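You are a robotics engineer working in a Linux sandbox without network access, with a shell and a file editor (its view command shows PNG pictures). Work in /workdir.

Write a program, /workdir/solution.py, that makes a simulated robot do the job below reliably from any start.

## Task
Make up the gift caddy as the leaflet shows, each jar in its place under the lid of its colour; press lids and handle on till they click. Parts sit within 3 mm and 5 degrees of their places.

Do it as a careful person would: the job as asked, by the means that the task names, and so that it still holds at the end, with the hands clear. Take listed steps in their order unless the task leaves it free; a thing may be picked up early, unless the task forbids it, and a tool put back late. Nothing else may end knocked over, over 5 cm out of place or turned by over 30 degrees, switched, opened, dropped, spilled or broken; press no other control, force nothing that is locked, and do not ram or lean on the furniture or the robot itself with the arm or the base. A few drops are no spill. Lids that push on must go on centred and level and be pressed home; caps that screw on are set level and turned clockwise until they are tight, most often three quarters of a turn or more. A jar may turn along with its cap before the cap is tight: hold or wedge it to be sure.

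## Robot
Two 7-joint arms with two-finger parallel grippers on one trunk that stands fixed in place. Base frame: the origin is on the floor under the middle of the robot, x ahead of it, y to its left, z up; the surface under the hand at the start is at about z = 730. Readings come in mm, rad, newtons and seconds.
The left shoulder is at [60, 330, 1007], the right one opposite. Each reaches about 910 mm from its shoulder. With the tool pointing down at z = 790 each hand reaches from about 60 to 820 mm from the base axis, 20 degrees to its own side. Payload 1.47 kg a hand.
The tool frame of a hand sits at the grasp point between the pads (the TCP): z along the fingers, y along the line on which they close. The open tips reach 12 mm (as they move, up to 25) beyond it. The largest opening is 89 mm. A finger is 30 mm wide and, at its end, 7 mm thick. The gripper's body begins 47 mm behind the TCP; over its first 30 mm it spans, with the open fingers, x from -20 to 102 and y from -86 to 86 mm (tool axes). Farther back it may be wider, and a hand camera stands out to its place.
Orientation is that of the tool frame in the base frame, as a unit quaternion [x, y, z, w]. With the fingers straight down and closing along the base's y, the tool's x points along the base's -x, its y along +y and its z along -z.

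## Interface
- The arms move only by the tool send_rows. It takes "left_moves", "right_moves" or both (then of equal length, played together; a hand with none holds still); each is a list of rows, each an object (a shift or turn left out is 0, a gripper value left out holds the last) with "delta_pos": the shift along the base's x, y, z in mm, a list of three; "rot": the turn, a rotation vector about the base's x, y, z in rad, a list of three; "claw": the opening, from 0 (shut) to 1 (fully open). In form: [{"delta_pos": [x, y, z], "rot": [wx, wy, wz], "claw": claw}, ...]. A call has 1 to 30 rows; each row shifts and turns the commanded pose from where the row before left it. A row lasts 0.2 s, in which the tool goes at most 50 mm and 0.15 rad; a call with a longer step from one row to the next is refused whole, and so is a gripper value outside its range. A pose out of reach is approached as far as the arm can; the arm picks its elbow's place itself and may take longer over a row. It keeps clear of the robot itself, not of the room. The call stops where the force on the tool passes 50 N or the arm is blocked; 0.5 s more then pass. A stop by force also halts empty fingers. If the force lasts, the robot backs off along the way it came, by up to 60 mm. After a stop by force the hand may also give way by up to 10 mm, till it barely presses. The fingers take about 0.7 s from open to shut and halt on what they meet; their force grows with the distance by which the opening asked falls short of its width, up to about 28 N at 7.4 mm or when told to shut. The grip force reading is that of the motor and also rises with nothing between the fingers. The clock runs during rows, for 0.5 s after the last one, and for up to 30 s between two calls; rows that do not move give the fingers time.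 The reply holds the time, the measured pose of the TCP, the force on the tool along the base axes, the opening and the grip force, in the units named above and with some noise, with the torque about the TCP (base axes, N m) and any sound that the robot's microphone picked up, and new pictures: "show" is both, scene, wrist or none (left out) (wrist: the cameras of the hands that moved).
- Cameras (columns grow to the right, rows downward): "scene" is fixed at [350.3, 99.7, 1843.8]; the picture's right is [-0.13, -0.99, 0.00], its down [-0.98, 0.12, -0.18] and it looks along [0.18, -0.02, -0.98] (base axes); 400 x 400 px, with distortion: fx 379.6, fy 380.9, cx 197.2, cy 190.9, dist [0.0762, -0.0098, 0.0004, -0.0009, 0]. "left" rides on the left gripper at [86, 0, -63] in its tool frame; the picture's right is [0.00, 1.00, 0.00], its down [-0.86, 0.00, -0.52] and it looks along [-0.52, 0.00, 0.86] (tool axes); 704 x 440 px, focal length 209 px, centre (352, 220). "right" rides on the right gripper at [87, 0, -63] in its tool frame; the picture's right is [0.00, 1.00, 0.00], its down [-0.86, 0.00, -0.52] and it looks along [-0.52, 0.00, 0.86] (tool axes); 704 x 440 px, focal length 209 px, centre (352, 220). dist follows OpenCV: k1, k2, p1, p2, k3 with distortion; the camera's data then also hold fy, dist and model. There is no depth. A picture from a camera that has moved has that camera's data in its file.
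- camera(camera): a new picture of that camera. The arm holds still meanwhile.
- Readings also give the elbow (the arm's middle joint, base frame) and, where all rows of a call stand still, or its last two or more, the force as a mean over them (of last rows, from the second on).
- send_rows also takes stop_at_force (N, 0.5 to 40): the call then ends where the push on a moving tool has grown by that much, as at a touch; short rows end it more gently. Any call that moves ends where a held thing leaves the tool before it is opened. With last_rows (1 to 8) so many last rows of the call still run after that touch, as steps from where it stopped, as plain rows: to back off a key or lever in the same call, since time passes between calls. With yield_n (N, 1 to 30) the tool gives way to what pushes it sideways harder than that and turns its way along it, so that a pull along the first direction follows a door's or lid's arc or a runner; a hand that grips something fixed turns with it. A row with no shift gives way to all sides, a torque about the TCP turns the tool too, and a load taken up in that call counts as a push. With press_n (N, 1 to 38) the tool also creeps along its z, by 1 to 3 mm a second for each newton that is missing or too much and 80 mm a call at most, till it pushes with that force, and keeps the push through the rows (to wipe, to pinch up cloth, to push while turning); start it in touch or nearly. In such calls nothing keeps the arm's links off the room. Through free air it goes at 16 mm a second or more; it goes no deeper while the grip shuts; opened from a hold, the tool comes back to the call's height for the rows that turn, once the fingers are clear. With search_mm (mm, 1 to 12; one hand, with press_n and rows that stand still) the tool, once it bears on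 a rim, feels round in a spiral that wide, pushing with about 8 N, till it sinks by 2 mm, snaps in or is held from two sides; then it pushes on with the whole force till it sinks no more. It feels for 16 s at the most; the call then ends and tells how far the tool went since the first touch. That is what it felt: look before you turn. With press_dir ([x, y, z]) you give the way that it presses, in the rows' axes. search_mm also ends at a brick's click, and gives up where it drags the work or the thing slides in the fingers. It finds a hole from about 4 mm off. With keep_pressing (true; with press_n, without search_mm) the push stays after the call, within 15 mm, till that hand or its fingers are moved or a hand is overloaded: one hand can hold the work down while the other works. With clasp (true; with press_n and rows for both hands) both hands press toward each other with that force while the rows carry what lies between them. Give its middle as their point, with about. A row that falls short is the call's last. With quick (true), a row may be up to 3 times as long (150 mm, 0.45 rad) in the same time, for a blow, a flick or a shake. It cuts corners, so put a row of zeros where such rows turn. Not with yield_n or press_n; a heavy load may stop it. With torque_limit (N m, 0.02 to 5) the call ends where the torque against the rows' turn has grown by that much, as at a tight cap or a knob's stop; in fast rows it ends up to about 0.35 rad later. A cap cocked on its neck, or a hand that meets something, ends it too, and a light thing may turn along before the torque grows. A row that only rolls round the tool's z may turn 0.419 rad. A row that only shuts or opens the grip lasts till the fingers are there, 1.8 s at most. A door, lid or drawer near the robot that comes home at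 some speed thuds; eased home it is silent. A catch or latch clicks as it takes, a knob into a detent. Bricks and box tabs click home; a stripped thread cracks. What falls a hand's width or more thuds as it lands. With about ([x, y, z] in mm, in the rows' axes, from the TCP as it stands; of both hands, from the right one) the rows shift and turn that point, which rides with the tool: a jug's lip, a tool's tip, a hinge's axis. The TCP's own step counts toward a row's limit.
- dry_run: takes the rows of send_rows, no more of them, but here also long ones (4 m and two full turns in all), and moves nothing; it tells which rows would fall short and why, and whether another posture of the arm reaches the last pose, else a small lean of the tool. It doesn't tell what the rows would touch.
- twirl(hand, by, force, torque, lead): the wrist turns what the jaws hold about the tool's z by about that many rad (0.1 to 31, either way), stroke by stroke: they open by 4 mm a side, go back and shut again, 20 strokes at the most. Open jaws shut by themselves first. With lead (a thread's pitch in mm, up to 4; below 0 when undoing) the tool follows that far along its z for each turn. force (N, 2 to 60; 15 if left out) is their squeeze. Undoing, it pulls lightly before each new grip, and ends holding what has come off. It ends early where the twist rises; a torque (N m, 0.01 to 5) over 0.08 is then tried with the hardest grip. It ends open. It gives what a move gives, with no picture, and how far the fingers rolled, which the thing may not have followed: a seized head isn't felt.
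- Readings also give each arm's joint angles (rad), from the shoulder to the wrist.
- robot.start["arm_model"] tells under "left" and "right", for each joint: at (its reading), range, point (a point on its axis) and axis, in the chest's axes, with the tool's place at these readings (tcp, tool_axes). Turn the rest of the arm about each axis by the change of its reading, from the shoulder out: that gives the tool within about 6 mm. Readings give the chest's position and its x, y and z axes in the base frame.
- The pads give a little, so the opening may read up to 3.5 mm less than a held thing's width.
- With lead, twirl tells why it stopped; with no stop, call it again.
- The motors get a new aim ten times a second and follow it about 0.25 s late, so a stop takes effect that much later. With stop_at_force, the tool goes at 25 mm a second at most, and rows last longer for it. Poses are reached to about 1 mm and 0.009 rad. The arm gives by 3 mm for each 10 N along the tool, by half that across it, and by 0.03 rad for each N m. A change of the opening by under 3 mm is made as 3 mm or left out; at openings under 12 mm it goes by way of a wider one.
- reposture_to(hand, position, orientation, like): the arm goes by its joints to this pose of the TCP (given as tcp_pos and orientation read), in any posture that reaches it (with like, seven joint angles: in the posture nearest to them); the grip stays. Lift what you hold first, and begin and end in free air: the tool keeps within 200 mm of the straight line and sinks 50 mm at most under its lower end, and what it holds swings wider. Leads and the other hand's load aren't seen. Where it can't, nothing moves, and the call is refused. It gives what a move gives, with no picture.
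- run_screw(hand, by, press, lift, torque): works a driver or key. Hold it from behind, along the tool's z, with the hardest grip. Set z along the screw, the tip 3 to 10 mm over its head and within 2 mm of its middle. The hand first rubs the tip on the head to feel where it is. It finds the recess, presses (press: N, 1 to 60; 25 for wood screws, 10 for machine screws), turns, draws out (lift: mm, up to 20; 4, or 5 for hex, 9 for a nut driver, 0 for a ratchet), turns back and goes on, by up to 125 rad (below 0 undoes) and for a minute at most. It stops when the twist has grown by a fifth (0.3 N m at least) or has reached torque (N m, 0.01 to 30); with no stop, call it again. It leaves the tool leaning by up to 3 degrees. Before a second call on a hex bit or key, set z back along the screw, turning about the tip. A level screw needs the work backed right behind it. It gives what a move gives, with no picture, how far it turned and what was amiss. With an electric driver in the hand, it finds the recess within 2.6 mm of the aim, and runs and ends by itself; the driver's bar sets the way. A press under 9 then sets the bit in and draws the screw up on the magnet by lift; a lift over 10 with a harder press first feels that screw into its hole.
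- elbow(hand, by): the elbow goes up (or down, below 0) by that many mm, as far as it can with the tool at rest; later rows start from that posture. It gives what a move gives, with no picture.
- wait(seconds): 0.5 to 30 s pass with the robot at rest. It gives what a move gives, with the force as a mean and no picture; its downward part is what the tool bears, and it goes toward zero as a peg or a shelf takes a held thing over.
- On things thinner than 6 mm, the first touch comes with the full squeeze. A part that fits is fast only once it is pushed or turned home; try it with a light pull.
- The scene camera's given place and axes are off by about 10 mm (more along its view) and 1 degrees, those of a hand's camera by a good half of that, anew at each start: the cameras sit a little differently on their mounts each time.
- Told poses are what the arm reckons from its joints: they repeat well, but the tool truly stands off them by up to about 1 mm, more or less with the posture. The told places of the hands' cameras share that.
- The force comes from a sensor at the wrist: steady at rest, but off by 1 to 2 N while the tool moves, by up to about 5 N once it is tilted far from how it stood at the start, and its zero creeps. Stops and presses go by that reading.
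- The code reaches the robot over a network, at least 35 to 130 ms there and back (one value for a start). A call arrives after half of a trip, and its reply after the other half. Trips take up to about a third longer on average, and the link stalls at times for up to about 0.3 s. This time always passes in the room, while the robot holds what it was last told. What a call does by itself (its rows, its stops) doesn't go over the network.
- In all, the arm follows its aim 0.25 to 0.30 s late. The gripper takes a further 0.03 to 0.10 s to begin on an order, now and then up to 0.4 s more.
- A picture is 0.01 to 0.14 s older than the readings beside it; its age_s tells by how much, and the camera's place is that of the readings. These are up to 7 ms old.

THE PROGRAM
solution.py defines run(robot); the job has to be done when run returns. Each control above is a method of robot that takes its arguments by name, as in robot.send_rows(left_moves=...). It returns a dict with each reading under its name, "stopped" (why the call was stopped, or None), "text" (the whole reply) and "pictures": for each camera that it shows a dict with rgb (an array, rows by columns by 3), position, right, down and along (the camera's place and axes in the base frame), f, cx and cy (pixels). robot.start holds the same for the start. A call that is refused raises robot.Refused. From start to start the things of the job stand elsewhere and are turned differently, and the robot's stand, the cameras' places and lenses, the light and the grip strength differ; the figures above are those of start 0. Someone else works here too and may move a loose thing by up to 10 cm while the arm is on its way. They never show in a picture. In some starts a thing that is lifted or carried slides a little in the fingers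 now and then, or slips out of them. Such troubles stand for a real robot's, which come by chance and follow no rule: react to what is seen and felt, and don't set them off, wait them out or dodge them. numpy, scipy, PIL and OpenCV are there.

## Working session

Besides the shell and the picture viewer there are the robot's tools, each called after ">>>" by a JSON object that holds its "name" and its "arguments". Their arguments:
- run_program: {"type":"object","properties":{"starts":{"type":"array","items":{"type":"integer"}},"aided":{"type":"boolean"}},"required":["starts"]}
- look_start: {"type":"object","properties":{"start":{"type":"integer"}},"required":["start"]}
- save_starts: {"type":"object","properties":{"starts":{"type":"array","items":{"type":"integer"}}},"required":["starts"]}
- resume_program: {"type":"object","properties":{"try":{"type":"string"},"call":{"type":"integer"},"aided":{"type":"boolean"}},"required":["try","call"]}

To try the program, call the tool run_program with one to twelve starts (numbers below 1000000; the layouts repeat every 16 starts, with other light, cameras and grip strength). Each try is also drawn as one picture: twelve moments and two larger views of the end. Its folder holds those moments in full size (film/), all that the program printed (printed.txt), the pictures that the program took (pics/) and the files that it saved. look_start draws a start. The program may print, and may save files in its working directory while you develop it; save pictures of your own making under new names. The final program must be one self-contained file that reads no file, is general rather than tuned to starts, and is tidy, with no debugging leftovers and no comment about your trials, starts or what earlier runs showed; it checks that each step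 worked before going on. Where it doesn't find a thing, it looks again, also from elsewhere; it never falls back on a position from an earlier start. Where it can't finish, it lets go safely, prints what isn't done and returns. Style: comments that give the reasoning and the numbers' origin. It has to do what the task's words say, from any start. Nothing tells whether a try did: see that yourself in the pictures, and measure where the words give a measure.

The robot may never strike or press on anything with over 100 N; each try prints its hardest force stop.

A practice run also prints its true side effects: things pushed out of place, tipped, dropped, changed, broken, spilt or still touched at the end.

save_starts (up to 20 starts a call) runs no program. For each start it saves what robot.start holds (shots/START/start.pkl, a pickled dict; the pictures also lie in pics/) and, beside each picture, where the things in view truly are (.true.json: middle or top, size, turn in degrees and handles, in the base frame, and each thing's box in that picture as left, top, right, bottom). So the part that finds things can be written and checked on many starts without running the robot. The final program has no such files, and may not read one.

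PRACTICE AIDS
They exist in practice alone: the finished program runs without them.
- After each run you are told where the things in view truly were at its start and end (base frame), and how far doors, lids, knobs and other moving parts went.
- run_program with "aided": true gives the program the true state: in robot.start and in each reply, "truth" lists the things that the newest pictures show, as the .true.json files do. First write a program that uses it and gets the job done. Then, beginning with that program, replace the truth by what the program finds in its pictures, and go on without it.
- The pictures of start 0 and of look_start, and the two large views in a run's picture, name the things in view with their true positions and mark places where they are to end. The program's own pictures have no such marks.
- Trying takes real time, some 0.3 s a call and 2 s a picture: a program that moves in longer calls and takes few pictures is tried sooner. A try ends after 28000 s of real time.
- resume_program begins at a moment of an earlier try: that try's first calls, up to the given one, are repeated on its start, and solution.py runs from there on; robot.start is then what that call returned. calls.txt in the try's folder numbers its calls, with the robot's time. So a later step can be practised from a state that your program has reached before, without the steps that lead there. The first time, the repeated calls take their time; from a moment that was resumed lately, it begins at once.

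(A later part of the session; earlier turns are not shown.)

>>> {"name": "run_program", "arguments": {"starts": [22,26,27,28,30,31,25,18,17,21,23,24], "aided": true}}

```text
start 22: the program ran to its end; ended at 694 s after 368 calls; force stops 0; side effects: none; picture: runs/018_start22/film.png
truly, at the start (base frame, mm): gift caddy middle [735.0, 73.0, 753.0], turned -101.0 degrees; long divider middle [590.0, 80.0, 754.0], turned -90.0 degrees; short divider middle [510.0, 80.0, 754.0], turned -90.0 degrees; short divider middle [550.0, 80.0, 754.0], turned -90.0 degrees; red cracker jar middle [744.0, 431.0, 765.0], turned 136.0 degrees; yellow cracker jar middle [444.0, 419.0, 765.0], turned -30.0 degrees; green cracker jar middle [928.0, 368.0, 765.0], turned -70.0 degrees; pink cracker jar middle [446.0, 277.0, 765.0], turned 62.0 degrees; blue cracker jar middle [685.0, 289.0, 765.0], turned -120.0 degrees; orange cracker jar middle [538.0, 451.0, 765.0], turned -163.0 degrees; gift card middle [810.0, 325.0, 768.0], turned -90.0 degrees; red jar lid middle [723.0, -157.0, 737.0], turned 45.0 degrees; yellow jar lid middle [359.0, -149.0, 737.0], turned -102.0 degrees; green jar lid middle [381.0, 89.0, 737.0], turned -79.0 degrees; pink jar lid middle [499.0, -214.0, 737.0], turned 156.0 degrees; blue jar lid middle [593.0, -172.0, 737.0], turned 49.0 degrees
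truly, at the end (base frame, mm): gift caddy middle [730.0, 71.0, 753.0], turned -100.0 degrees; long divider middle [734.0, 70.0, 756.0], turned -100.0 degrees; short divider middle [728.0, 35.0, 756.0], turned -10.0 degrees; short divider middle [741.0, 105.0, 756.0], turned -11.0 degrees; red cracker jar middle [783.0, 135.0, 771.0], turned 120.0 degrees; yellow cracker jar middle [769.0, 65.0, 771.0], turned -75.0 degrees; green cracker jar middle [757.0, -9.0, 771.0], turned -56.0 degrees; pink cracker jar middle [712.0, 148.0, 771.0], turned 62.0 degrees; blue cracker jar middle [699.0, 76.0, 771.0], turned 179.0 degrees; orange cracker jar middle [686.0, 6.0, 771.0], turned 137.0 degrees; gift card middle [656.0, 84.0, 768.0], turned -100.0 degrees; red jar lid middle [783.0, 135.0, 803.0], turned 60.0 degrees; yellow jar lid middle [769.0, 65.0, 803.0], turned -102.0 degrees; green jar lid middle [757.0, -9.0, 803.0], turned -95.0 degrees; pink jar lid middle [712.0, 148.0, 803.0], turned 141.0 degrees; blue jar lid middle [699.0, 76.0, 803.0], turned 63.0 degrees
297 t560    [stop] stopped in row 7 (left hand): the held thing left the tool; the commanded pose is now the measured one
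297 t560 TROUBLE the orange lid slipped out of the fingers
297 t560 find again orange lid
368 t694 cpu 46

start 26: the program ran to its end; ended at 771 s after 397 calls; force stops 0; side effects: none; picture: runs/018_start26/film.png
truly, at the start (base frame, mm): gift caddy middle [716.0, 80.0, 753.0], turned -90.0 degrees; long divider middle [590.0, 80.0, 754.0], turned -90.0 degrees; short divider middle [510.0, 80.0, 754.0], turned -90.0 degrees; short divider middle [550.0, 80.0, 754.0], turned -90.0 degrees; red cracker jar middle [738.0, 269.0, 765.0], turned -142.0 degrees; yellow cracker jar middle [705.0, 433.0, 765.0], turned -54.0 degrees; green cracker jar middle [882.0, 439.0, 765.0], turned 31.0 degrees; pink cracker jar middle [548.0, 372.0, 765.0], turned 120.0 degrees; blue cracker jar middle [451.0, 433.0, 765.0], turned 26.0 degrees; orange cracker jar middle [382.0, 155.0, 765.0], turned 13.0 degrees; gift card middle [810.0, 325.0, 768.0], turned -90.0 degrees; red jar lid middle [407.0, -86.0, 737.0], turned -165.0 degrees; yellow jar lid middle [753.0, -155.0, 737.0], turned 104.0 degrees; green jar lid middle [434.0, 6.0, 737.0], turned -84.0 degrees; pink jar lid middle [655.0, -119.0, 737.0], turned -88.0 degrees; blue jar lid middle [555.0, -162.0, 737.0], turned -159.0 degrees
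truly, at the end (base frame, mm): gift caddy middle [710.0, 82.0, 753.0], turned -90.0 degrees; long divider middle [715.0, 81.0, 756.0], turned -90.0 degrees; short divider middle [715.0, 46.0, 756.0], turned 0.0 degrees; short divider middle [715.0, 118.0, 756.0], turned -1.0 degrees; red cracker jar middle [751.0, 154.0, 771.0], turned -142.0 degrees; yellow cracker jar middle [750.0, 82.0, 771.0], turned -101.0 degrees; green cracker jar middle [751.0, 9.0, 771.0], turned -29.0 degrees; pink cracker jar middle [679.0, 154.0, 771.0], turned 121.0 degrees; blue cracker jar middle [678.0, 81.0, 771.0], turned -34.0 degrees; orange cracker jar middle [681.0, 11.0, 771.0], turned -3.0 degrees; gift card middle [636.0, 82.0, 768.0], turned -90.0 degrees; red jar lid middle [751.0, 154.0, 803.0], turned -166.0 degrees; yellow jar lid middle [750.0, 82.0, 803.0], turned 134.0 degrees; green jar lid middle [751.0, 9.0, 803.0], turned -79.0 degrees; pink jar lid middle [679.0, 154.0, 803.0], turned -72.0 degrees; blue jar lid middle [678.0, 81.0, 803.0], turned -159.0 degrees
118 t268 TROUBLE the second short divider doesn't go into its slot
254 t523 TROUBLE the green lid has been moved
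254 t523 find again green lid
397 t771 cpu 74

start 27: the program ran to its end; ended at 823 s after 459 calls; force stops 0; side effects: none; picture: runs/018_start27/film.png
truly, at the start (base frame, mm): gift caddy middle [725.0, 120.0, 753.0], turned -80.0 degrees; long divider middle [590.0, 130.0, 754.0], turned -90.0 degrees; short divider middle [510.0, 130.0, 754.0], turned -90.0 degrees; short divider middle [550.0, 130.0, 754.0], turned -90.0 degrees; red cracker jar middle [553.0, 287.0, 765.0], turned 68.0 degrees; yellow cracker jar middle [423.0, 244.0, 765.0], turned 3.0 degrees; green cracker jar middle [787.0, 517.0, 765.0], turned 150.0 degrees; pink cracker jar middle [604.0, 466.0, 765.0], turned 106.0 degrees; blue cracker jar middle [563.0, 382.0, 765.0], turned -111.0 degrees; orange cracker jar middle [382.0, 350.0, 765.0], turned -29.0 degrees; gift card middle [810.0, 375.0, 768.0], turned -90.0 degrees; red jar lid middle [561.0, -161.0, 737.0], turned -93.0 degrees; yellow jar lid middle [564.0, -70.0, 737.0], turned 153.0 degrees; green jar lid middle [378.0, -108.0, 737.0], turned -171.0 degrees; pink jar lid middle [419.0, 106.0, 737.0], turned 166.0 degrees; blue jar lid middle [843.0, -92.0, 737.0], turned 175.0 degrees
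truly, at the end (base frame, mm): gift caddy middle [699.0, 164.0, 755.0], turned -104.0 degrees; long divider middle [703.0, 163.0, 758.0], turned -104.0 degrees; short divider middle [694.0, 128.0, 759.0], turned -13.0 degrees; short divider middle [712.0, 199.0, 758.0], turned -13.0 degrees; red cracker jar middle [749.0, 222.0, 772.0], turned 38.0 degrees; yellow cracker jar middle [782.0, 55.0, 758.0], turned 171.0 degrees; green cracker jar middle [719.0, 85.0, 774.0], turned 128.0 degrees; pink cracker jar middle [681.0, 237.0, 772.0], turned 110.0 degrees; blue cracker jar middle [662.0, 172.0, 773.0], turned -77.0 degrees; orange cracker jar middle [651.0, 102.0, 774.0], turned -64.0 degrees; gift card middle [624.0, 182.0, 770.0], turned -104.0 degrees; red jar lid middle [749.0, 222.0, 804.0], turned -117.0 degrees; yellow jar lid middle [774.0, 23.0, 759.0], turned -8.0 degrees; green jar lid middle [720.0, 86.0, 806.0], turned -178.0 degrees; pink jar lid middle [681.0, 237.0, 805.0], turned -179.0 degrees; blue jar lid middle [662.0, 173.0, 806.0], turned -151.0 degrees
187 t381    [stop] stopped in row 5 (left hand): the held thing left the tool; the commanded pose is now the measured one
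187 t381 TROUBLE the red lid slipped out of the fingers
187 t381 find again red lid
345 t666 TROUBLE the caddy has been moved
346 t668 find again caddy
372 t708 TROUBLE the handle doesn't go into its sockets
392 t733 TROUBLE the handle doesn't go into its sockets
412 t759 TROUBLE the handle doesn't go into its sockets
432 t783 TROUBLE the handle doesn't go into its sockets
452 t809 TROUBLE the handle doesn't go into its sockets
Stopped: the handle doesn't go into its sockets. Not in place: handle.
459 t823 cpu 67

start 28: the program ran to its end; ended at 296 s after 147 calls; force stops 0; side effects: none; picture: runs/018_start28/film.png
truly, at the start (base frame, mm): gift caddy middle [733.0, 85.0, 753.0], turned -96.0 degrees; long divider middle [590.0, 80.0, 754.0], turned -90.0 degrees; short divider middle [510.0, 80.0, 754.0], turned -90.0 degrees; short divider middle [550.0, 80.0, 754.0], turned -90.0 degrees; red cracker jar middle [712.0, 303.0, 765.0], turned -167.0 degrees; yellow cracker jar middle [450.0, 312.0, 765.0], turned -145.0 degrees; green cracker jar middle [784.0, 411.0, 765.0], turned 126.0 degrees; pink cracker jar middle [530.0, 210.0, 765.0], turned 67.0 degrees; blue cracker jar middle [574.0, 298.0, 765.0], turned -85.0 degrees; orange cracker jar middle [621.0, 405.0, 765.0], turned -119.0 degrees; gift card middle [810.0, 325.0, 768.0], turned -90.0 degrees; red jar lid middle [372.0, 31.0, 737.0], turned 52.0 degrees; yellow jar lid middle [737.0, -133.0, 737.0], turned 112.0 degrees; green jar lid middle [563.0, -89.0, 737.0], turned -108.0 degrees; pink jar lid middle [433.0, -116.0, 737.0], turned -53.0 degrees; blue jar lid middle [645.0, -146.0, 737.0], turned -91.0 degrees
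truly, at the end (base frame, mm): gift caddy middle [714.0, 92.0, 753.0], turned -95.0 degrees; long divider middle [734.0, 90.0, 778.0], turned -100.0 degrees; short divider middle [479.0, 79.0, 734.0], turned -90.0 degrees; short divider middle [740.0, 126.0, 778.0], turned -11.0 degrees; red cracker jar middle [712.0, 303.0, 765.0], turned -167.0 degrees; yellow cracker jar middle [450.0, 312.0, 765.0], turned -145.0 degrees; green cracker jar middle [784.0, 411.0, 765.0], turned 126.0 degrees; pink cracker jar middle [530.0, 210.0, 765.0], turned 67.0 degrees; blue cracker jar middle [574.0, 298.0, 765.0], turned -85.0 degrees; orange cracker jar middle [621.0, 405.0, 765.0], turned -119.0 degrees; gift card middle [810.0, 325.0, 768.0], turned -90.0 degrees; red jar lid middle [372.0, 31.0, 737.0], turned 52.0 degrees; yellow jar lid middle [737.0, -133.0, 737.0], turned 112.0 degrees; green jar lid middle [563.0, -89.0, 737.0], turned -108.0 degrees; pink jar lid middle [433.0, -116.0, 737.0], turned -53.0 degrees; blue jar lid middle [645.0, -146.0, 737.0], turned -91.0 degrees
80 t167    [stop] stopped in row 4 (left hand): the held thing left the tool; the commanded pose is now the measured one
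80 t167 TROUBLE the second short divider slipped out of the fingers
80 t167 find again second short divider
100 t208 TROUBLE the second short divider doesn't go into its slot
110 t226 TROUBLE the second short divider doesn't go into its slot
120 t245 TROUBLE the second short divider doesn't go into its slot
130 t263 TROUBLE the second short divider doesn't go into its slot
140 t281 TROUBLE the second short divider doesn't go into its slot
Stopped: the second short divider doesn't go into its slot. Not in place: second short divider, red jar, yellow jar, green jar, pink jar, blue jar, orange jar, red lid, yellow lid, green lid, pink lid, blue lid, orange lid, card, handle.
147 t296 cpu 23

start 30: the program ran to its end; ended at 617 s after 325 calls; force stops 0; side effects: none; picture: runs/018_start30/film.png
truly, at the start (base frame, mm): gift caddy middle [733.0, 122.0, 753.0], turned -105.0 degrees; long divider middle [590.0, 80.0, 754.0], turned -90.0 degrees; short divider middle [510.0, 80.0, 754.0], turned -90.0 degrees; short divider middle [550.0, 80.0, 754.0], turned -90.0 degrees; red cracker jar middle [573.0, 292.0, 765.0], turned 87.0 degrees; yellow cracker jar middle [536.0, 431.0, 765.0], turned -161.0 degrees; green cracker jar middle [754.0, 421.0, 765.0], turned 136.0 degrees; pink cracker jar middle [411.0, 224.0, 765.0], turned 113.0 degrees; blue cracker jar middle [656.0, 367.0, 765.0], turned 68.0 degrees; orange cracker jar middle [445.0, 325.0, 765.0], turned 159.0 degrees; gift card middle [810.0, 325.0, 768.0], turned -90.0 degrees; red jar lid middle [396.0, -126.0, 737.0], turned -172.0 degrees; yellow jar lid middle [721.0, -210.0, 737.0], turned -84.0 degrees; green jar lid middle [426.0, 43.0, 737.0], turned 0.0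 degrees; pink jar lid middle [781.0, -111.0, 737.0], turned -133.0 degrees; blue jar lid middle [885.0, -198.0, 737.0], turned -55.0 degrees
truly, at the end (base frame, mm): gift caddy middle [731.0, 122.0, 753.0], turned -105.0 degrees; long divider middle [735.0, 121.0, 756.0], turned -105.0 degrees; short divider middle [726.0, 86.0, 756.0], turned -15.0 degrees; short divider middle [745.0, 155.0, 756.0], turned -15.0 degrees; red cracker jar middle [788.0, 182.0, 771.0], turned 73.0 degrees; yellow cracker jar middle [770.0, 112.0, 771.0], turned -147.0 degrees; green cracker jar middle [753.0, 42.0, 771.0], turned 76.0 degrees; pink cracker jar middle [718.0, 200.0, 771.0], turned 113.0 degrees; blue cracker jar middle [701.0, 130.0, 771.0], turned 98.0 degrees; orange cracker jar middle [682.0, 60.0, 771.0], turned 98.0 degrees; gift card middle [660.0, 141.0, 768.0], turned -105.0 degrees; red jar lid middle [788.0, 182.0, 803.0], turned -142.0 degrees; yellow jar lid middle [770.0, 112.0, 803.0], turned -25.0 degrees; green jar lid middle [753.0, 42.0, 803.0], turned -15.0 degrees; pink jar lid middle [718.0, 200.0, 803.0], turned -118.0 degrees; blue jar lid middle [701.0, 130.0, 803.0], turned -24.0 degrees
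321 t603 TROUBLE the left hand has no clear way
321 t603 TROUBLE the left hand has no clear way
321 t603 TROUBLE the left hand has no clear way
321 t603 TROUBLE the left hand has no clear way
321 t603 TROUBLE the left hand has no clear way
321 t603 TROUBLE the left hand has no clear way
Stopped: the left hand has no clear way. Not in place: handle.
325 t617 cpu 49

start 31: the program ran to its end; ended at 684 s after 357 calls; force stops 0; side effects: none; picture: runs/018_start31/film.png
truly, at the start (base frame, mm): gift caddy middle [697.0, 50.0, 753.0], turned -90.0 degrees; long divider middle [590.0, 30.0, 754.0], turned -90.0 degrees; short divider middle [510.0, 30.0, 754.0], turned -90.0 degrees; short divider middle [550.0, 30.0, 754.0], turned -90.0 degrees; red cracker jar middle [725.0, 355.0, 765.0], turned -52.0 degrees; yellow cracker jar middle [590.0, 410.0, 765.0], turned -143.0 degrees; green cracker jar middle [333.0, 291.0, 765.0], turned 134.0 degrees; pink cracker jar middle [397.0, 136.0, 765.0], turned -106.0 degrees; blue cracker jar middle [645.0, 248.0, 765.0], turned 46.0 degrees; orange cracker jar middle [491.0, 214.0, 765.0], turned 22.0 degrees; gift card middle [810.0, 275.0, 768.0], turned -90.0 degrees; red jar lid middle [639.0, -143.0, 737.0], turned 11.0 degrees; yellow jar lid middle [532.0, -262.0, 737.0], turned 164.0 degrees; green jar lid middle [397.0, 38.0, 737.0], turned -62.0 degrees; pink jar lid middle [631.0, -269.0, 737.0], turned 82.0 degrees; blue jar lid middle [775.0, -161.0, 737.0], turned 121.0 degrees
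truly, at the end (base frame, mm): gift caddy middle [694.0, 52.0, 753.0], turned -90.0 degrees; long divider middle [698.0, 51.0, 756.0], turned -90.0 degrees; short divider middle [698.0, 16.0, 756.0], turned 180.0 degrees; short divider middle [698.0, 88.0, 756.0], turned 0.0 degrees; red cracker jar middle [734.0, 123.0, 771.0], turned -67.0 degrees; yellow cracker jar middle [733.0, 51.0, 771.0], turned -143.0 degrees; green cracker jar middle [734.0, -20.0, 771.0], turned -167.0 degrees; pink cracker jar middle [662.0, 124.0, 771.0], turned -92.0 degrees; blue cracker jar middle [661.0, 51.0, 771.0], turned 15.0 degrees; orange cracker jar middle [660.0, -21.0, 771.0], turned -9.0 degrees; gift card middle [619.0, 53.0, 768.0], turned -90.0 degrees; red jar lid middle [734.0, 123.0, 803.0], turned 10.0 degrees; yellow jar lid middle [733.0, 51.0, 803.0], turned -167.0 degrees; green jar lid middle [734.0, -20.0, 803.0], turned -63.0 degrees; pink jar lid middle [662.0, 124.0, 803.0], turned 111.0 degrees; blue jar lid middle [661.0, 51.0, 803.0], turned 150.0 degrees
164 t345 TROUBLE the orange jar has been moved
164 t345 find again orange jar
357 t684 cpu 57

start 25: the program ran to its end; ended at 377 s after 181 calls; force stops 0; side effects: none; picture: runs/018_start25/film.png
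truly, at the start (base frame, mm): gift caddy middle [737.0, 179.0, 753.0], turned -97.0 degrees; long divider middle [590.0, 180.0, 754.0], turned -90.0 degrees; short divider middle [510.0, 180.0, 754.0], turned -90.0 degrees; short divider middle [550.0, 180.0, 754.0], turned -90.0 degrees; red cracker jar middle [397.0, 261.0, 765.0], turned 0.0 degrees; yellow cracker jar middle [710.0, 534.0, 765.0], turned 124.0 degrees; green cracker jar middle [859.0, 512.0, 765.0], turned 79.0 degrees; pink cracker jar middle [577.0, 481.0, 765.0], turned 89.0 degrees; blue cracker jar middle [520.0, 363.0, 765.0], turned -21.0 degrees; orange cracker jar middle [689.0, 382.0, 765.0], turned -6.0 degrees; gift card middle [810.0, 425.0, 768.0], turned -90.0 degrees; red jar lid middle [563.0, -35.0, 737.0], turned 126.0 degrees; yellow jar lid middle [827.0, -58.0, 737.0], turned 18.0 degrees; green jar lid middle [537.0, 58.0, 737.0], turned -107.0 degrees; pink jar lid middle [370.0, 106.0, 737.0], turned 13.0 degrees; blue jar lid middle [695.0, -24.0, 737.0], turned -94.0 degrees
truly, at the end (base frame, mm): gift caddy middle [735.0, 182.0, 753.0], turned -97.0 degrees; long divider middle [739.0, 181.0, 756.0], turned -97.0 degrees; short divider middle [734.0, 145.0, 756.0], turned -6.0 degrees; short divider middle [744.0, 217.0, 756.0], turned -7.0 degrees; red cracker jar middle [783.0, 248.0, 771.0], turned 45.0 degrees; yellow cracker jar middle [775.0, 176.0, 771.0], turned 63.0 degrees; green cracker jar middle [774.0, 112.0, 771.0], turned 95.0 degrees; pink cracker jar middle [492.0, 497.0, 765.0], turned 92.0 degrees; blue cracker jar middle [520.0, 363.0, 765.0], turned -21.0 degrees; orange cracker jar middle [689.0, 382.0, 765.0], turned -6.0 degrees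; gift card middle [810.0, 425.0, 768.0], turned -90.0 degrees; red jar lid middle [563.0, -35.0, 737.0], turned 126.0 degrees; yellow jar lid middle [827.0, -58.0, 737.0], turned 18.0 degrees; green jar lid middle [537.0, 58.0, 737.0], turned -107.0 degrees; pink jar lid middle [370.0, 106.0, 737.0], turned 13.0 degrees; blue jar lid middle [695.0, -24.0, 737.0], turned -94.0 degrees
40 t93    [stop] stopped in row 4 (left hand): the held thing left the tool; the commanded pose is now the measured one
40 t93 TROUBLE the long divider slipped out of the fingers
40 t93 find again long divider
152 t322 TROUBLE the fingers missed the pink jar
154 t325 TROUBLE the pink jar has been moved
154 t325 find again pink jar
161 t337 TROUBLE can't find the pink jar
161 t337 find again pink jar
167 t350 TROUBLE can't find the pink jar
167 t350 find again pink jar
173 t362 TROUBLE can't find the pink jar
173 t362 find again pink jar
179 t374 TROUBLE can't find the pink jar
Stopped: can't find the pink jar. Not in place: pink jar, blue jar, orange jar, red lid, yellow lid, green lid, pink lid, blue lid, orange lid, card, handle.
181 t377 cpu 31

start 18: the program ran to its end; ended at 803 s after 398 calls; force stops 0; side effects: none; picture: runs/018_start18/film.png
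truly, at the start (base frame, mm): gift caddy middle [728.0, 65.0, 753.0], turned 77.0 degrees; long divider middle [590.0, 30.0, 754.0], turned -90.0 degrees; short divider middle [510.0, 30.0, 754.0], turned -90.0 degrees; short divider middle [550.0, 30.0, 754.0], turned -90.0 degrees; red cracker jar middle [443.0, 281.0, 765.0], turned 153.0 degrees; yellow cracker jar middle [681.0, 279.0, 765.0], turned 38.0 degrees; green cracker jar middle [388.0, 385.0, 765.0], turned 70.0 degrees; pink cracker jar middle [383.0, 114.0, 765.0], turned 168.0 degrees; blue cracker jar middle [567.0, 217.0, 765.0], turned 82.0 degrees; orange cracker jar middle [567.0, 388.0, 765.0], turned 28.0 degrees; gift card middle [810.0, 275.0, 768.0], turned -90.0 degrees; red jar lid middle [620.0, -411.0, 737.0], turned -90.0 degrees; yellow jar lid middle [348.0, -103.0, 737.0], turned -143.0 degrees; green jar lid middle [724.0, -396.0, 737.0], turned -96.0 degrees; pink jar lid middle [840.0, -275.0, 737.0], turned -7.0 degrees; blue jar lid middle [801.0, -164.0, 737.0], turned 121.0 degrees
truly, at the end (base frame, mm): gift caddy middle [704.0, 71.0, 753.0], turned -98.0 degrees; long divider middle [708.0, 71.0, 756.0], turned -98.0 degrees; short divider middle [703.0, 35.0, 756.0], turned -8.0 degrees; short divider middle [714.0, 106.0, 756.0], turned -9.0 degrees; red cracker jar middle [755.0, 136.0, 771.0], turned 122.0 degrees; yellow cracker jar middle [744.0, 62.0, 771.0], turned -6.0 degrees; green cracker jar middle [734.0, -6.0, 771.0], turned -65.0 degrees; pink cracker jar middle [683.0, 147.0, 771.0], turned 138.0 degrees; blue cracker jar middle [672.0, 76.0, 771.0], turned 80.0 degrees; orange cracker jar middle [662.0, 5.0, 771.0], turned 42.0 degrees;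 gift card middle [631.0, 83.0, 768.0], turned -98.0 degrees; red jar lid middle [755.0, 136.0, 803.0], turned 30.0 degrees; yellow jar lid middle [744.0, 62.0, 803.0], turned -138.0 degrees; green jar lid middle [734.0, -6.0, 803.0], turned 24.0 degrees; pink jar lid middle [683.0, 147.0, 803.0], turned 67.0 degrees; blue jar lid middle [672.0, 76.0, 803.0], turned 133.0 degrees
398 t802 cpu 66

start 17: the program ran to its end; ended at 138 s after 65 calls; force stops 0; side effects: none; picture: runs/018_start17/film.png
truly, at the start (base frame, mm): gift caddy middle [732.0, 98.0, 753.0], turned -100.0 degrees; long divider middle [590.0, 80.0, 754.0], turned -90.0 degrees; short divider middle [510.0, 80.0, 754.0], turned -90.0 degrees; short divider middle [550.0, 80.0, 754.0], turned -90.0 degrees; red cracker jar middle [879.0, 427.0, 765.0], turned 43.0 degrees; yellow cracker jar middle [732.0, 437.0, 765.0], turned -165.0 degrees; green cracker jar middle [565.0, 259.0, 765.0], turned -34.0 degrees; pink cracker jar middle [427.0, 251.0, 765.0], turned 176.0 degrees; blue cracker jar middle [623.0, 368.0, 765.0], turned 138.0 degrees; orange cracker jar middle [523.0, 385.0, 765.0], turned -31.0 degrees; gift card middle [810.0, 325.0, 768.0], turned -90.0 degrees; red jar lid middle [464.0, -176.0, 737.0], turned -158.0 degrees; yellow jar lid middle [583.0, -216.0, 737.0], turned 41.0 degrees; green jar lid middle [423.0, 170.0, 737.0], turned -13.0 degrees; pink jar lid middle [442.0, 78.0, 737.0], turned -85.0 degrees; blue jar lid middle [622.0, -111.0, 737.0], turned 149.0 degrees
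truly, at the end (base frame, mm): gift caddy middle [788.0, 100.0, 753.0], turned -104.0 degrees; long divider middle [757.0, 94.0, 759.0], turned -101.0 degrees; short divider middle [510.0, 80.0, 754.0], turned -90.0 degrees; short divider middle [550.0, 80.0, 754.0], turned -90.0 degrees; red cracker jar middle [879.0, 427.0, 765.0], turned 43.0 degrees; yellow cracker jar middle [732.0, 437.0, 765.0], turned -165.0 degrees; green cracker jar middle [565.0, 259.0, 765.0], turned -34.0 degrees; pink cracker jar middle [427.0, 251.0, 765.0], turned 176.0 degrees; blue cracker jar middle [623.0, 368.0, 765.0], turned 138.0 degrees; orange cracker jar middle [523.0, 385.0, 765.0], turned -31.0 degrees; gift card middle [810.0, 325.0, 768.0], turned -90.0 degrees; red jar lid middle [464.0, -176.0, 737.0], turned -158.0 degrees; yellow jar lid middle [583.0, -216.0, 737.0], turned 41.0 degrees; green jar lid middle [423.0, 170.0, 737.0], turned -13.0 degrees; pink jar lid middle [442.0, 78.0, 737.0], turned -85.0 degrees; blue jar lid middle [622.0, -111.0, 737.0], turned 149.0 degrees
43 t97 TROUBLE the caddy has been moved
44 t98 find again caddy
52 t112 TROUBLE the long divider can't be brought to its place
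53 t114 TROUBLE the long divider can't be brought to its place
54 t115 TROUBLE the long divider can't be brought to its place
55 t116 TROUBLE the long divider can't be brought to its place
56 t117 TROUBLE the long divider can't be brought to its place
Stopped: the long divider can't be brought to its place. Not in place: long divider, first short divider, second short divider, red jar, yellow jar, green jar, pink jar, blue jar, orange jar, red lid, yellow lid, green lid, pink lid, blue lid, orange lid, card, handle.
65 t137 cpu 21

start 21: the program ran to its end; ended at 667 s after 353 calls; force stops 0; side effects: none; picture: runs/018_start21/film.png
truly, at the start (base frame, mm): gift caddy middle [716.0, 76.0, 753.0], turned -89.0 degrees; long divider middle [590.0, 80.0, 754.0], turned -90.0 degrees; short divider middle [510.0, 80.0, 754.0], turned -90.0 degrees; short divider middle [550.0, 80.0, 754.0], turned -90.0 degrees; red cracker jar middle [858.0, 431.0, 765.0], turned -74.0 degrees; yellow cracker jar middle [725.0, 421.0, 765.0], turned -144.0 degrees; green cracker jar middle [386.0, 355.0, 765.0], turned -164.0 degrees; pink cracker jar middle [629.0, 298.0, 765.0], turned -15.0 degrees; blue cracker jar middle [539.0, 262.0, 765.0], turned 118.0 degrees; orange cracker jar middle [520.0, 437.0, 765.0], turned -63.0 degrees; gift card middle [810.0, 325.0, 768.0], turned -90.0 degrees; red jar lid middle [408.0, -163.0, 737.0], turned -160.0 degrees; yellow jar lid middle [433.0, 27.0, 737.0], turned 90.0 degrees; green jar lid middle [694.0, -107.0, 737.0], turned 178.0 degrees; pink jar lid middle [592.0, -122.0, 737.0], turned -103.0 degrees; blue jar lid middle [874.0, -142.0, 737.0], turned 26.0 degrees
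truly, at the end (base frame, mm): gift caddy middle [714.0, 79.0, 753.0], turned -90.0 degrees; long divider middle [719.0, 79.0, 756.0], turned -90.0 degrees; short divider middle [719.0, 43.0, 756.0], turned 1.0 degrees; short divider middle [719.0, 115.0, 756.0], turned 0.0 degrees; red cracker jar middle [754.0, 151.0, 771.0], turned -105.0 degrees; yellow cracker jar middle [754.0, 79.0, 771.0], turned -160.0 degrees; green cracker jar middle [754.0, 6.0, 771.0], turned -164.0 degrees; pink cracker jar middle [681.0, 152.0, 771.0], turned -32.0 degrees; blue cracker jar middle [681.0, 78.0, 771.0], turned 88.0 degrees; orange cracker jar middle [683.0, 7.0, 771.0], turned -125.0 degrees; gift card middle [640.0, 79.0, 768.0], turned -89.0 degrees; red jar lid middle [754.0, 151.0, 803.0], turned -160.0 degrees; yellow jar lid middle [754.0, 79.0, 803.0], turned 90.0 degrees; green jar lid middle [754.0, 6.0, 803.0], turned -152.0 degrees; pink jar lid middle [681.0, 152.0, 803.0], turned -110.0 degrees; blue jar lid middle [681.0, 78.0, 803.0], turned 71.0 degrees
233 t448 TROUBLE the pink lid has been moved
233 t448 find again pink lid
353 t667 cpu 48

start 23: the program ran to its end; ended at 667 s after 339 calls; force stops 0; side effects: none; picture: runs/018_start23/film.png
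truly, at the start (base frame, mm): gift caddy middle [700.0, 83.0, 753.0], turned -96.0 degrees; long divider middle [590.0, 80.0, 754.0], turned -90.0 degrees; short divider middle [510.0, 80.0, 754.0], turned -90.0 degrees; short divider middle [550.0, 80.0, 754.0], turned -90.0 degrees; red cracker jar middle [864.0, 458.0, 765.0], turned 160.0 degrees; yellow cracker jar middle [541.0, 260.0, 765.0], turned -174.0 degrees; green cracker jar middle [680.0, 339.0, 765.0], turned -125.0 degrees; pink cracker jar middle [400.0, 126.0, 765.0], turned 169.0 degrees; blue cracker jar middle [571.0, 351.0, 765.0], turned -151.0 degrees; orange cracker jar middle [454.0, 290.0, 765.0], turned 171.0 degrees; gift card middle [810.0, 325.0, 768.0], turned -90.0 degrees; red jar lid middle [399.0, -79.0, 737.0], turned -95.0 degrees; yellow jar lid middle [457.0, -198.0, 737.0], turned 22.0 degrees; green jar lid middle [505.0, -98.0, 737.0], turned 51.0 degrees; pink jar lid middle [806.0, -129.0, 737.0], turned 115.0 degrees; blue jar lid middle [716.0, -106.0, 737.0], turned -94.0 degrees
truly, at the end (base frame, mm): gift caddy middle [698.0, 85.0, 753.0], turned -96.0 degrees; long divider middle [702.0, 84.0, 756.0], turned -96.0 degrees; short divider middle [698.0, 48.0, 756.0], turned -6.0 degrees; short divider middle [705.0, 120.0, 756.0], turned -6.0 degrees; red cracker jar middle [745.0, 153.0, 771.0], turned 175.0 degrees; yellow cracker jar middle [739.0, 79.0, 771.0], turned 156.0 degrees; green cracker jar middle [730.0, 9.0, 771.0], turned -170.0 degrees; pink cracker jar middle [672.0, 157.0, 771.0], turned -177.0 degrees; blue cracker jar middle [668.0, 87.0, 771.0], turned 165.0 degrees; orange cracker jar middle [660.0, 17.0, 771.0], turned 141.0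 degrees; gift card middle [624.0, 92.0, 768.0], turned -95.0 degrees; red jar lid middle [745.0, 153.0, 803.0], turned -96.0 degrees; yellow jar lid middle [739.0, 79.0, 803.0], turned 21.0 degrees; green jar lid middle [730.0, 9.0, 803.0], turned 66.0 degrees; pink jar lid middle [672.0, 157.0, 803.0], turned 130.0 degrees; blue jar lid middle [668.0, 87.0, 803.0], turned -94.0 degrees
339 t667 cpu 56

start 24: the program ran to its end; ended at 706 s after 371 calls; force stops 0; side effects: none; picture: runs/018_start24/film.png
truly, at the start (base frame, mm): gift caddy middle [734.0, 100.0, 753.0], turned -92.0 degrees; long divider middle [590.0, 80.0, 754.0], turned -90.0 degrees; short divider middle [510.0, 80.0, 754.0], turned -90.0 degrees; short divider middle [550.0, 80.0, 754.0], turned -90.0 degrees; red cracker jar middle [889.0, 403.0, 765.0], turned -137.0 degrees; yellow cracker jar middle [399.0, 158.0, 765.0], turned 164.0 degrees; green cracker jar middle [631.0, 436.0, 765.0], turned -26.0 degrees; pink cracker jar middle [572.0, 254.0, 765.0], turned 169.0 degrees; blue cracker jar middle [461.0, 344.0, 765.0], turned 160.0 degrees; orange cracker jar middle [680.0, 310.0, 765.0], turned -126.0 degrees; gift card middle [810.0, 325.0, 768.0], turned -90.0 degrees; red jar lid middle [517.0, -90.0, 737.0], turned 31.0 degrees; yellow jar lid middle [636.0, -183.0, 737.0], turned -102.0 degrees; green jar lid middle [721.0, -169.0, 737.0], turned 91.0 degrees; pink jar lid middle [395.0, 27.0, 737.0], turned -55.0 degrees; blue jar lid middle [817.0, -145.0, 737.0], turned 59.0 degrees
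truly, at the end (base frame, mm): gift caddy middle [730.0, 102.0, 753.0], turned -92.0 degrees; long divider middle [734.0, 102.0, 756.0], turned -92.0 degrees; short divider middle [733.0, 66.0, 756.0], turned -2.0 degrees; short divider middle [736.0, 138.0, 756.0], turned -2.0 degrees; red cracker jar middle [772.0, 172.0, 771.0], turned -136.0 degrees; yellow cracker jar middle [769.0, 102.0, 771.0], turned 152.0 degrees; green cracker jar middle [767.0, 29.0, 771.0], turned -84.0 degrees; pink cracker jar middle [703.0, 174.0, 771.0], turned 170.0 degrees; blue cracker jar middle [697.0, 103.0, 771.0], turned 117.0 degrees; orange cracker jar middle [694.0, 32.0, 771.0], turned -171.0 degrees; gift card middle [654.0, 105.0, 768.0], turned -92.0 degrees; red jar lid middle [772.0, 172.0, 803.0], turned 31.0 degrees; yellow jar lid middle [769.0, 102.0, 803.0], turned -102.0 degrees; green jar lid middle [767.0, 29.0, 803.0], turned 106.0 degrees; pink jar lid middle [703.0, 174.0, 803.0], turned -54.0 degrees; blue jar lid middle [697.0, 103.0, 803.0], turned 91.0 degrees
48 t112 TROUBLE the long divider doesn't go into its slot
240 t479 TROUBLE the green lid caught on the jar's rim
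371 t706 cpu 46
```

```bash
cd /workdir && grep -v ' press ' runs/018_start27/dbg.txt | sed -n '1,14p;60,125p' | cut -c1-170
```

```text
 33    63 caddy [ 729.2  121.4  730. ] 10.3 0.78
 33    63 dividers [ 550.  130.  734.] -90.0 0.73
 33    63 card [ 810.1  376.   734. ] 89.6 0.61
 33    63 handle [ 659.7 -239.8  734. ] -0.0 0.76
 33    63 [('red', 553, 287), ('yellow', 423, 244), ('green', 787, 518), ('pink', 604, 466), ('blue', 562, 382), ('orange', 382, 350)]
 33    63 [('red', 562, -162), ('yellow', 564, -70), ('green', 378, -108), ('pink', 418, 106), ('blue', 844, -91), ('orange', 668, -136)]
 33    63 caddy: left cost 3.0 tilt 0 x -34 yaw 10 -> -8 [ 0.2  0.7  0.   1.5  0.   0.9  0.4]
 33    63 caddy goal (-15, 0) -8
 37    90   fit caddy: 0.79 [ 0.4 -0.5  0. ] [ 0.   0.   0.2]  ERR [ 0.7  0.2  0. ]
 39    94   gripped 6.0 [ 0.3 -0.   1. ] [-0.8  0.5  0.2]
 42   101   lowered [ 0.5 -0.   0.9] [-0.1 -0.2 -1.1] True
 45   104   fit caddy: 0.79 [ 0.  0.  0.] [ 0.   0.   0.1]  ERR [ 0.8 -0.   0. ]
 45   104 handle: right cost 14.2 tilt 45 x -38 yaw -0 -> 84 [ 0.5  0.2 -0.5  2.2 -1.6 -0.   1.6]
 45   104 long divider: left cost 8.4 tilt 0 x 0 yaw -90 -> -98 [ 0.4  0.5 -0.   1.8  0.   0.8 -1.2]
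127   262   fit caddy: 0.89 [ 0.2  0.1  0. ] [ 0.  0. -0.]  ERR [ 0.6  0.  -0. ]
129   267   lowered [-0.4 -0.2 -0. ] [-0.9  0.   2.8] False
131   270 green jar: left cost 12.7 tilt 38 x -8 yaw 30 -> 15 [-0.2  0.8 -0.1  1.6 -0.5  0.2  0.8]
136   278   fit green jar: 0.57 [ 0.5 -0.2  0. ] [ 0.  0.  0.]  ERR [ 0.3  0.6  0. ]
138   283   gripped 53.6 [-0.4  0.   0.3] [ 0.5  0.3  0.9]
140   288   in hand 0.6 0.6 0.6 0.3  ERR [-0.5  0.2 -0. ]
140   288   fit caddy: 0.92 [-0.6 -0.3  0. ] [ 0.   0.  -0.1]  ERR [-0.  -0.3 -0. ]
142   294   lowered [-0.3  0.3  0.2] [ 0.6 -0.4  1.2] True
144   296 pink jar: left cost 5.0 tilt 0 x 0 yaw 15 -> -15 [-0.2  0.4  0.   1.8  0.   0.9  0. ]
149   304   fit pink jar: 0.65 [ 1.   0.2  0. ] [ 0.  0.  0.]  ERR [ 1.   0.2  0. ]
151   308   gripped 54.0 [ 0.3  0.   0.9] [ 0.4  0.1  0. ]
153   313   in hand 0.61 -0.1 0.0 1.1  ERR [ 1.1 -0.2 -0.1]
153   313   fit caddy: 0.86 [ 1.   0.7  0. ] [ 0.   0.   0.1]  ERR [ 0.9  0.4 -0. ]
155   318   lowered [ 0.5  0.4  0.2] [-1.3  0.9  2.5] False
157   321 blue jar: left cost 6.2 tilt 0 x 0 yaw 0 -> -45 [-0.1  0.3 -0.   2.1  0.   0.8 -0.1]
160   327   fit blue jar: 0.63 [ 0.7  0.1  0. ] [ 0.  0.  0.]  ERR [-0.1  0.3  0. ]
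162   332   gripped 54.0 [ 0.1 -0.   0.5] [ 0.5 -0.9 -0.3]
164   336   in hand 0.57 0.4 0.7 0.5  ERR [ 0.5  0.5 -0.5]
164   336   fit caddy: 0.80 [-0.6  0.1  0. ] [ 0.  0. -0.]  ERR [ 0.4  0.5 -0. ]
166   341   lowered [ 0.   0.4 -0.2] [-0.8  0.7  1.6] False
168   344 orange jar: left cost 6.5 tilt 0 x 0 yaw -15 -> -45 [-0.1 -0.3  0.   2.7  0.   0.7 -0.3]
171   350   fit orange jar: 0.57 [ 0.3 -0.   0. ] [ 0.  0.  0.]  ERR [ 0.  -0.4  0. ]
173   354   gripped 53.2 [ 0.1  0.   0.2] [-0.2 -0.2 -0.1]
175   359   in hand 0.53 -0.5 0.0 0.7  ERR [-0.  -0.1 -0.4]
175   359   fit caddy: 0.82 [ 0.5 -0.2  0. ] [ 0.  0. -0.]  ERR [ 0.9  0.2 -0. ]
177   365   lowered [-0.2  0.2 -0.1] [ 0.  -0.3  3.3] False
179   367 red lid: left cost 10.5 tilt 38 x -8 yaw -45 -> -30 [ 0.8  0.7  0.   1.9  0.1 -0.1 -0.1]
184   375   fit red lid: 0.96 [-0.8  0.8  0. ] [ 0.  0.  0.]  ERR [-0.3  0.2  0. ]
186   379   gripped 58.0 [-0.3 -0.  -0.1] [ 0.2 -0.4 -0.3]
187   381    [stop] stopped in row 5 (left hand): the held thing left the tool; the commanded pose is now the measured one
187   381 TROUBLE the red lid slipped out of the fingers
187   381 find again red lid
192   390   candidate [ 668.2 -135.4  730. ] 0.81 False
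192   390   candidate [ 567.4 -155.8  730. ] 0.79 True
192   390 red lid: left cost 10.5 tilt 38 x -8 yaw -45 -> -30 [ 0.7  0.7  0.   1.9  0.1 -0.1 -0.2]
196   399   fit red lid: 0.96 [-1.5 -0.5  0. ] [ 0.  0.  0.]  ERR [-0.  -0.3  0. ]
198   403   gripped 57.2 [-0.2  0.   0.1] [ 0.1  0.2 -0.1]
200   408   in hand 0.93 -0.9 0.4 1.1  ERR [-0.3  0.6 -0.7]
200   408   fit caddy: 0.87 [-0.8  0.1  0. ] [ 0.  0. -0.]  ERR [ 0.   0.4 -0. ]
200   408   fit red jar: 0.63 [-0.3 -0.   0. ] [ 0.  0.  0.]  ERR [-0.1  0.3 -0. ]
202   414   lowered [ 0.4 -0.3  1.5] [-0.2  0.2  1.4] True
208   419    [heard] snap
211   423   lowered [ 0.3 -1.  -1.6] [ 0.1  0.  -0.2] False
213   425 yellow lid: left cost 8.3 tilt 22 x -2 yaw -45 -> -60 [ 0.6  0.6  0.   1.9  0.1  0.3 -0.2]
218   433   fit yellow lid: 0.87 [-0.3 -0.3  0. ] [ 0.  0.  0.]  ERR [-0.2 -0.4  0. ]
220   437   gripped 57.6 [-1.1  0.   0.5] [ 0.3  0.3  0.1]
222   442   in hand 0.82 -2.3 0.5 1.2  ERR [ 0.3  0.4 -0.4]
222   442   fit caddy: 0.87 [ 0.5  0.   0. ] [ 0.   0.   0.1]  ERR [ 0.5  0.4 -0. ]
222   442   fit yellow jar: 0.70 [ 0.6  0.1  0. ] [ 0.  0.  0.]  ERR [ 0.4 -0.2 -0. ]
224   448   lowered [ 0.2 -0.2  1.4] [-0.4  0.3  0.6] True
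228   451    [heard] snap
231   456 green lid: left cost 8.4 tilt 22 x -2 yaw -60 -> -60 [ 0.9  0.3  0.1  2.3  0.2  0.1 -0.3]
234   462   fit green lid: 0.72 [ 0.5 -0.   0. ] [ 0.  0.  0.]  ERR [ 0.6 -0.2  0. ]
236   466   gripped 58.0 [ 0.2 -0.   1.3] [-1.1  0.6  3. ]
238   471   in hand 0.76 -1.4 0.6 0.2  ERR [ 0.6 -0.4 -0. ]
238   471   fit caddy: 0.86 [-0.3 -0.2  0. ] [ 0.   0.  -0.1]  ERR [ 0.2  0.3 -0. ]
238   471   fit green jar: 0.70 [-0.4 -0.2  0. ] [ 0.  0. -0.]  ERR [ 0.3  0.5 -0. ]
240   477   lowered [ 0.1 -0.3  1.4] [-0.2  0.   0.6] True
245   481    [heard] snap
248   486 pink lid: left cost 4.4 tilt 0 x 0 yaw -30 -> -45 [ 0.6  0.1 -0.   2.4  0.   0.6  0. ]
252   493   fit pink lid: 0.64 [ 0.9 -0.3  0. ] [ 0.  0.  0.]  ERR [-0.1 -0.4  0. ]
254   497   gripped 58.0 [-0.1 -0.   0.2] [ 0.1 -0.1  0.1]
256   501   in hand 0.87 -2.1 0.9 0.1  ERR [ 0.3 -0.  -0.2]
256   501   fit caddy: 0.82 [ 0.8  0.   0. ] [ 0.  0.  0.]  ERR [ 1.   0.3 -0. ]
256   501   fit pink jar: 0.62 [-0.5  0.4  0. ] [ 0.  0.  0.]  ERR [ 0.2 -0.2 -0. ]
258   507   lowered [ 0.   0.1  1.3] [ 0.2  0.   0.5] True
```

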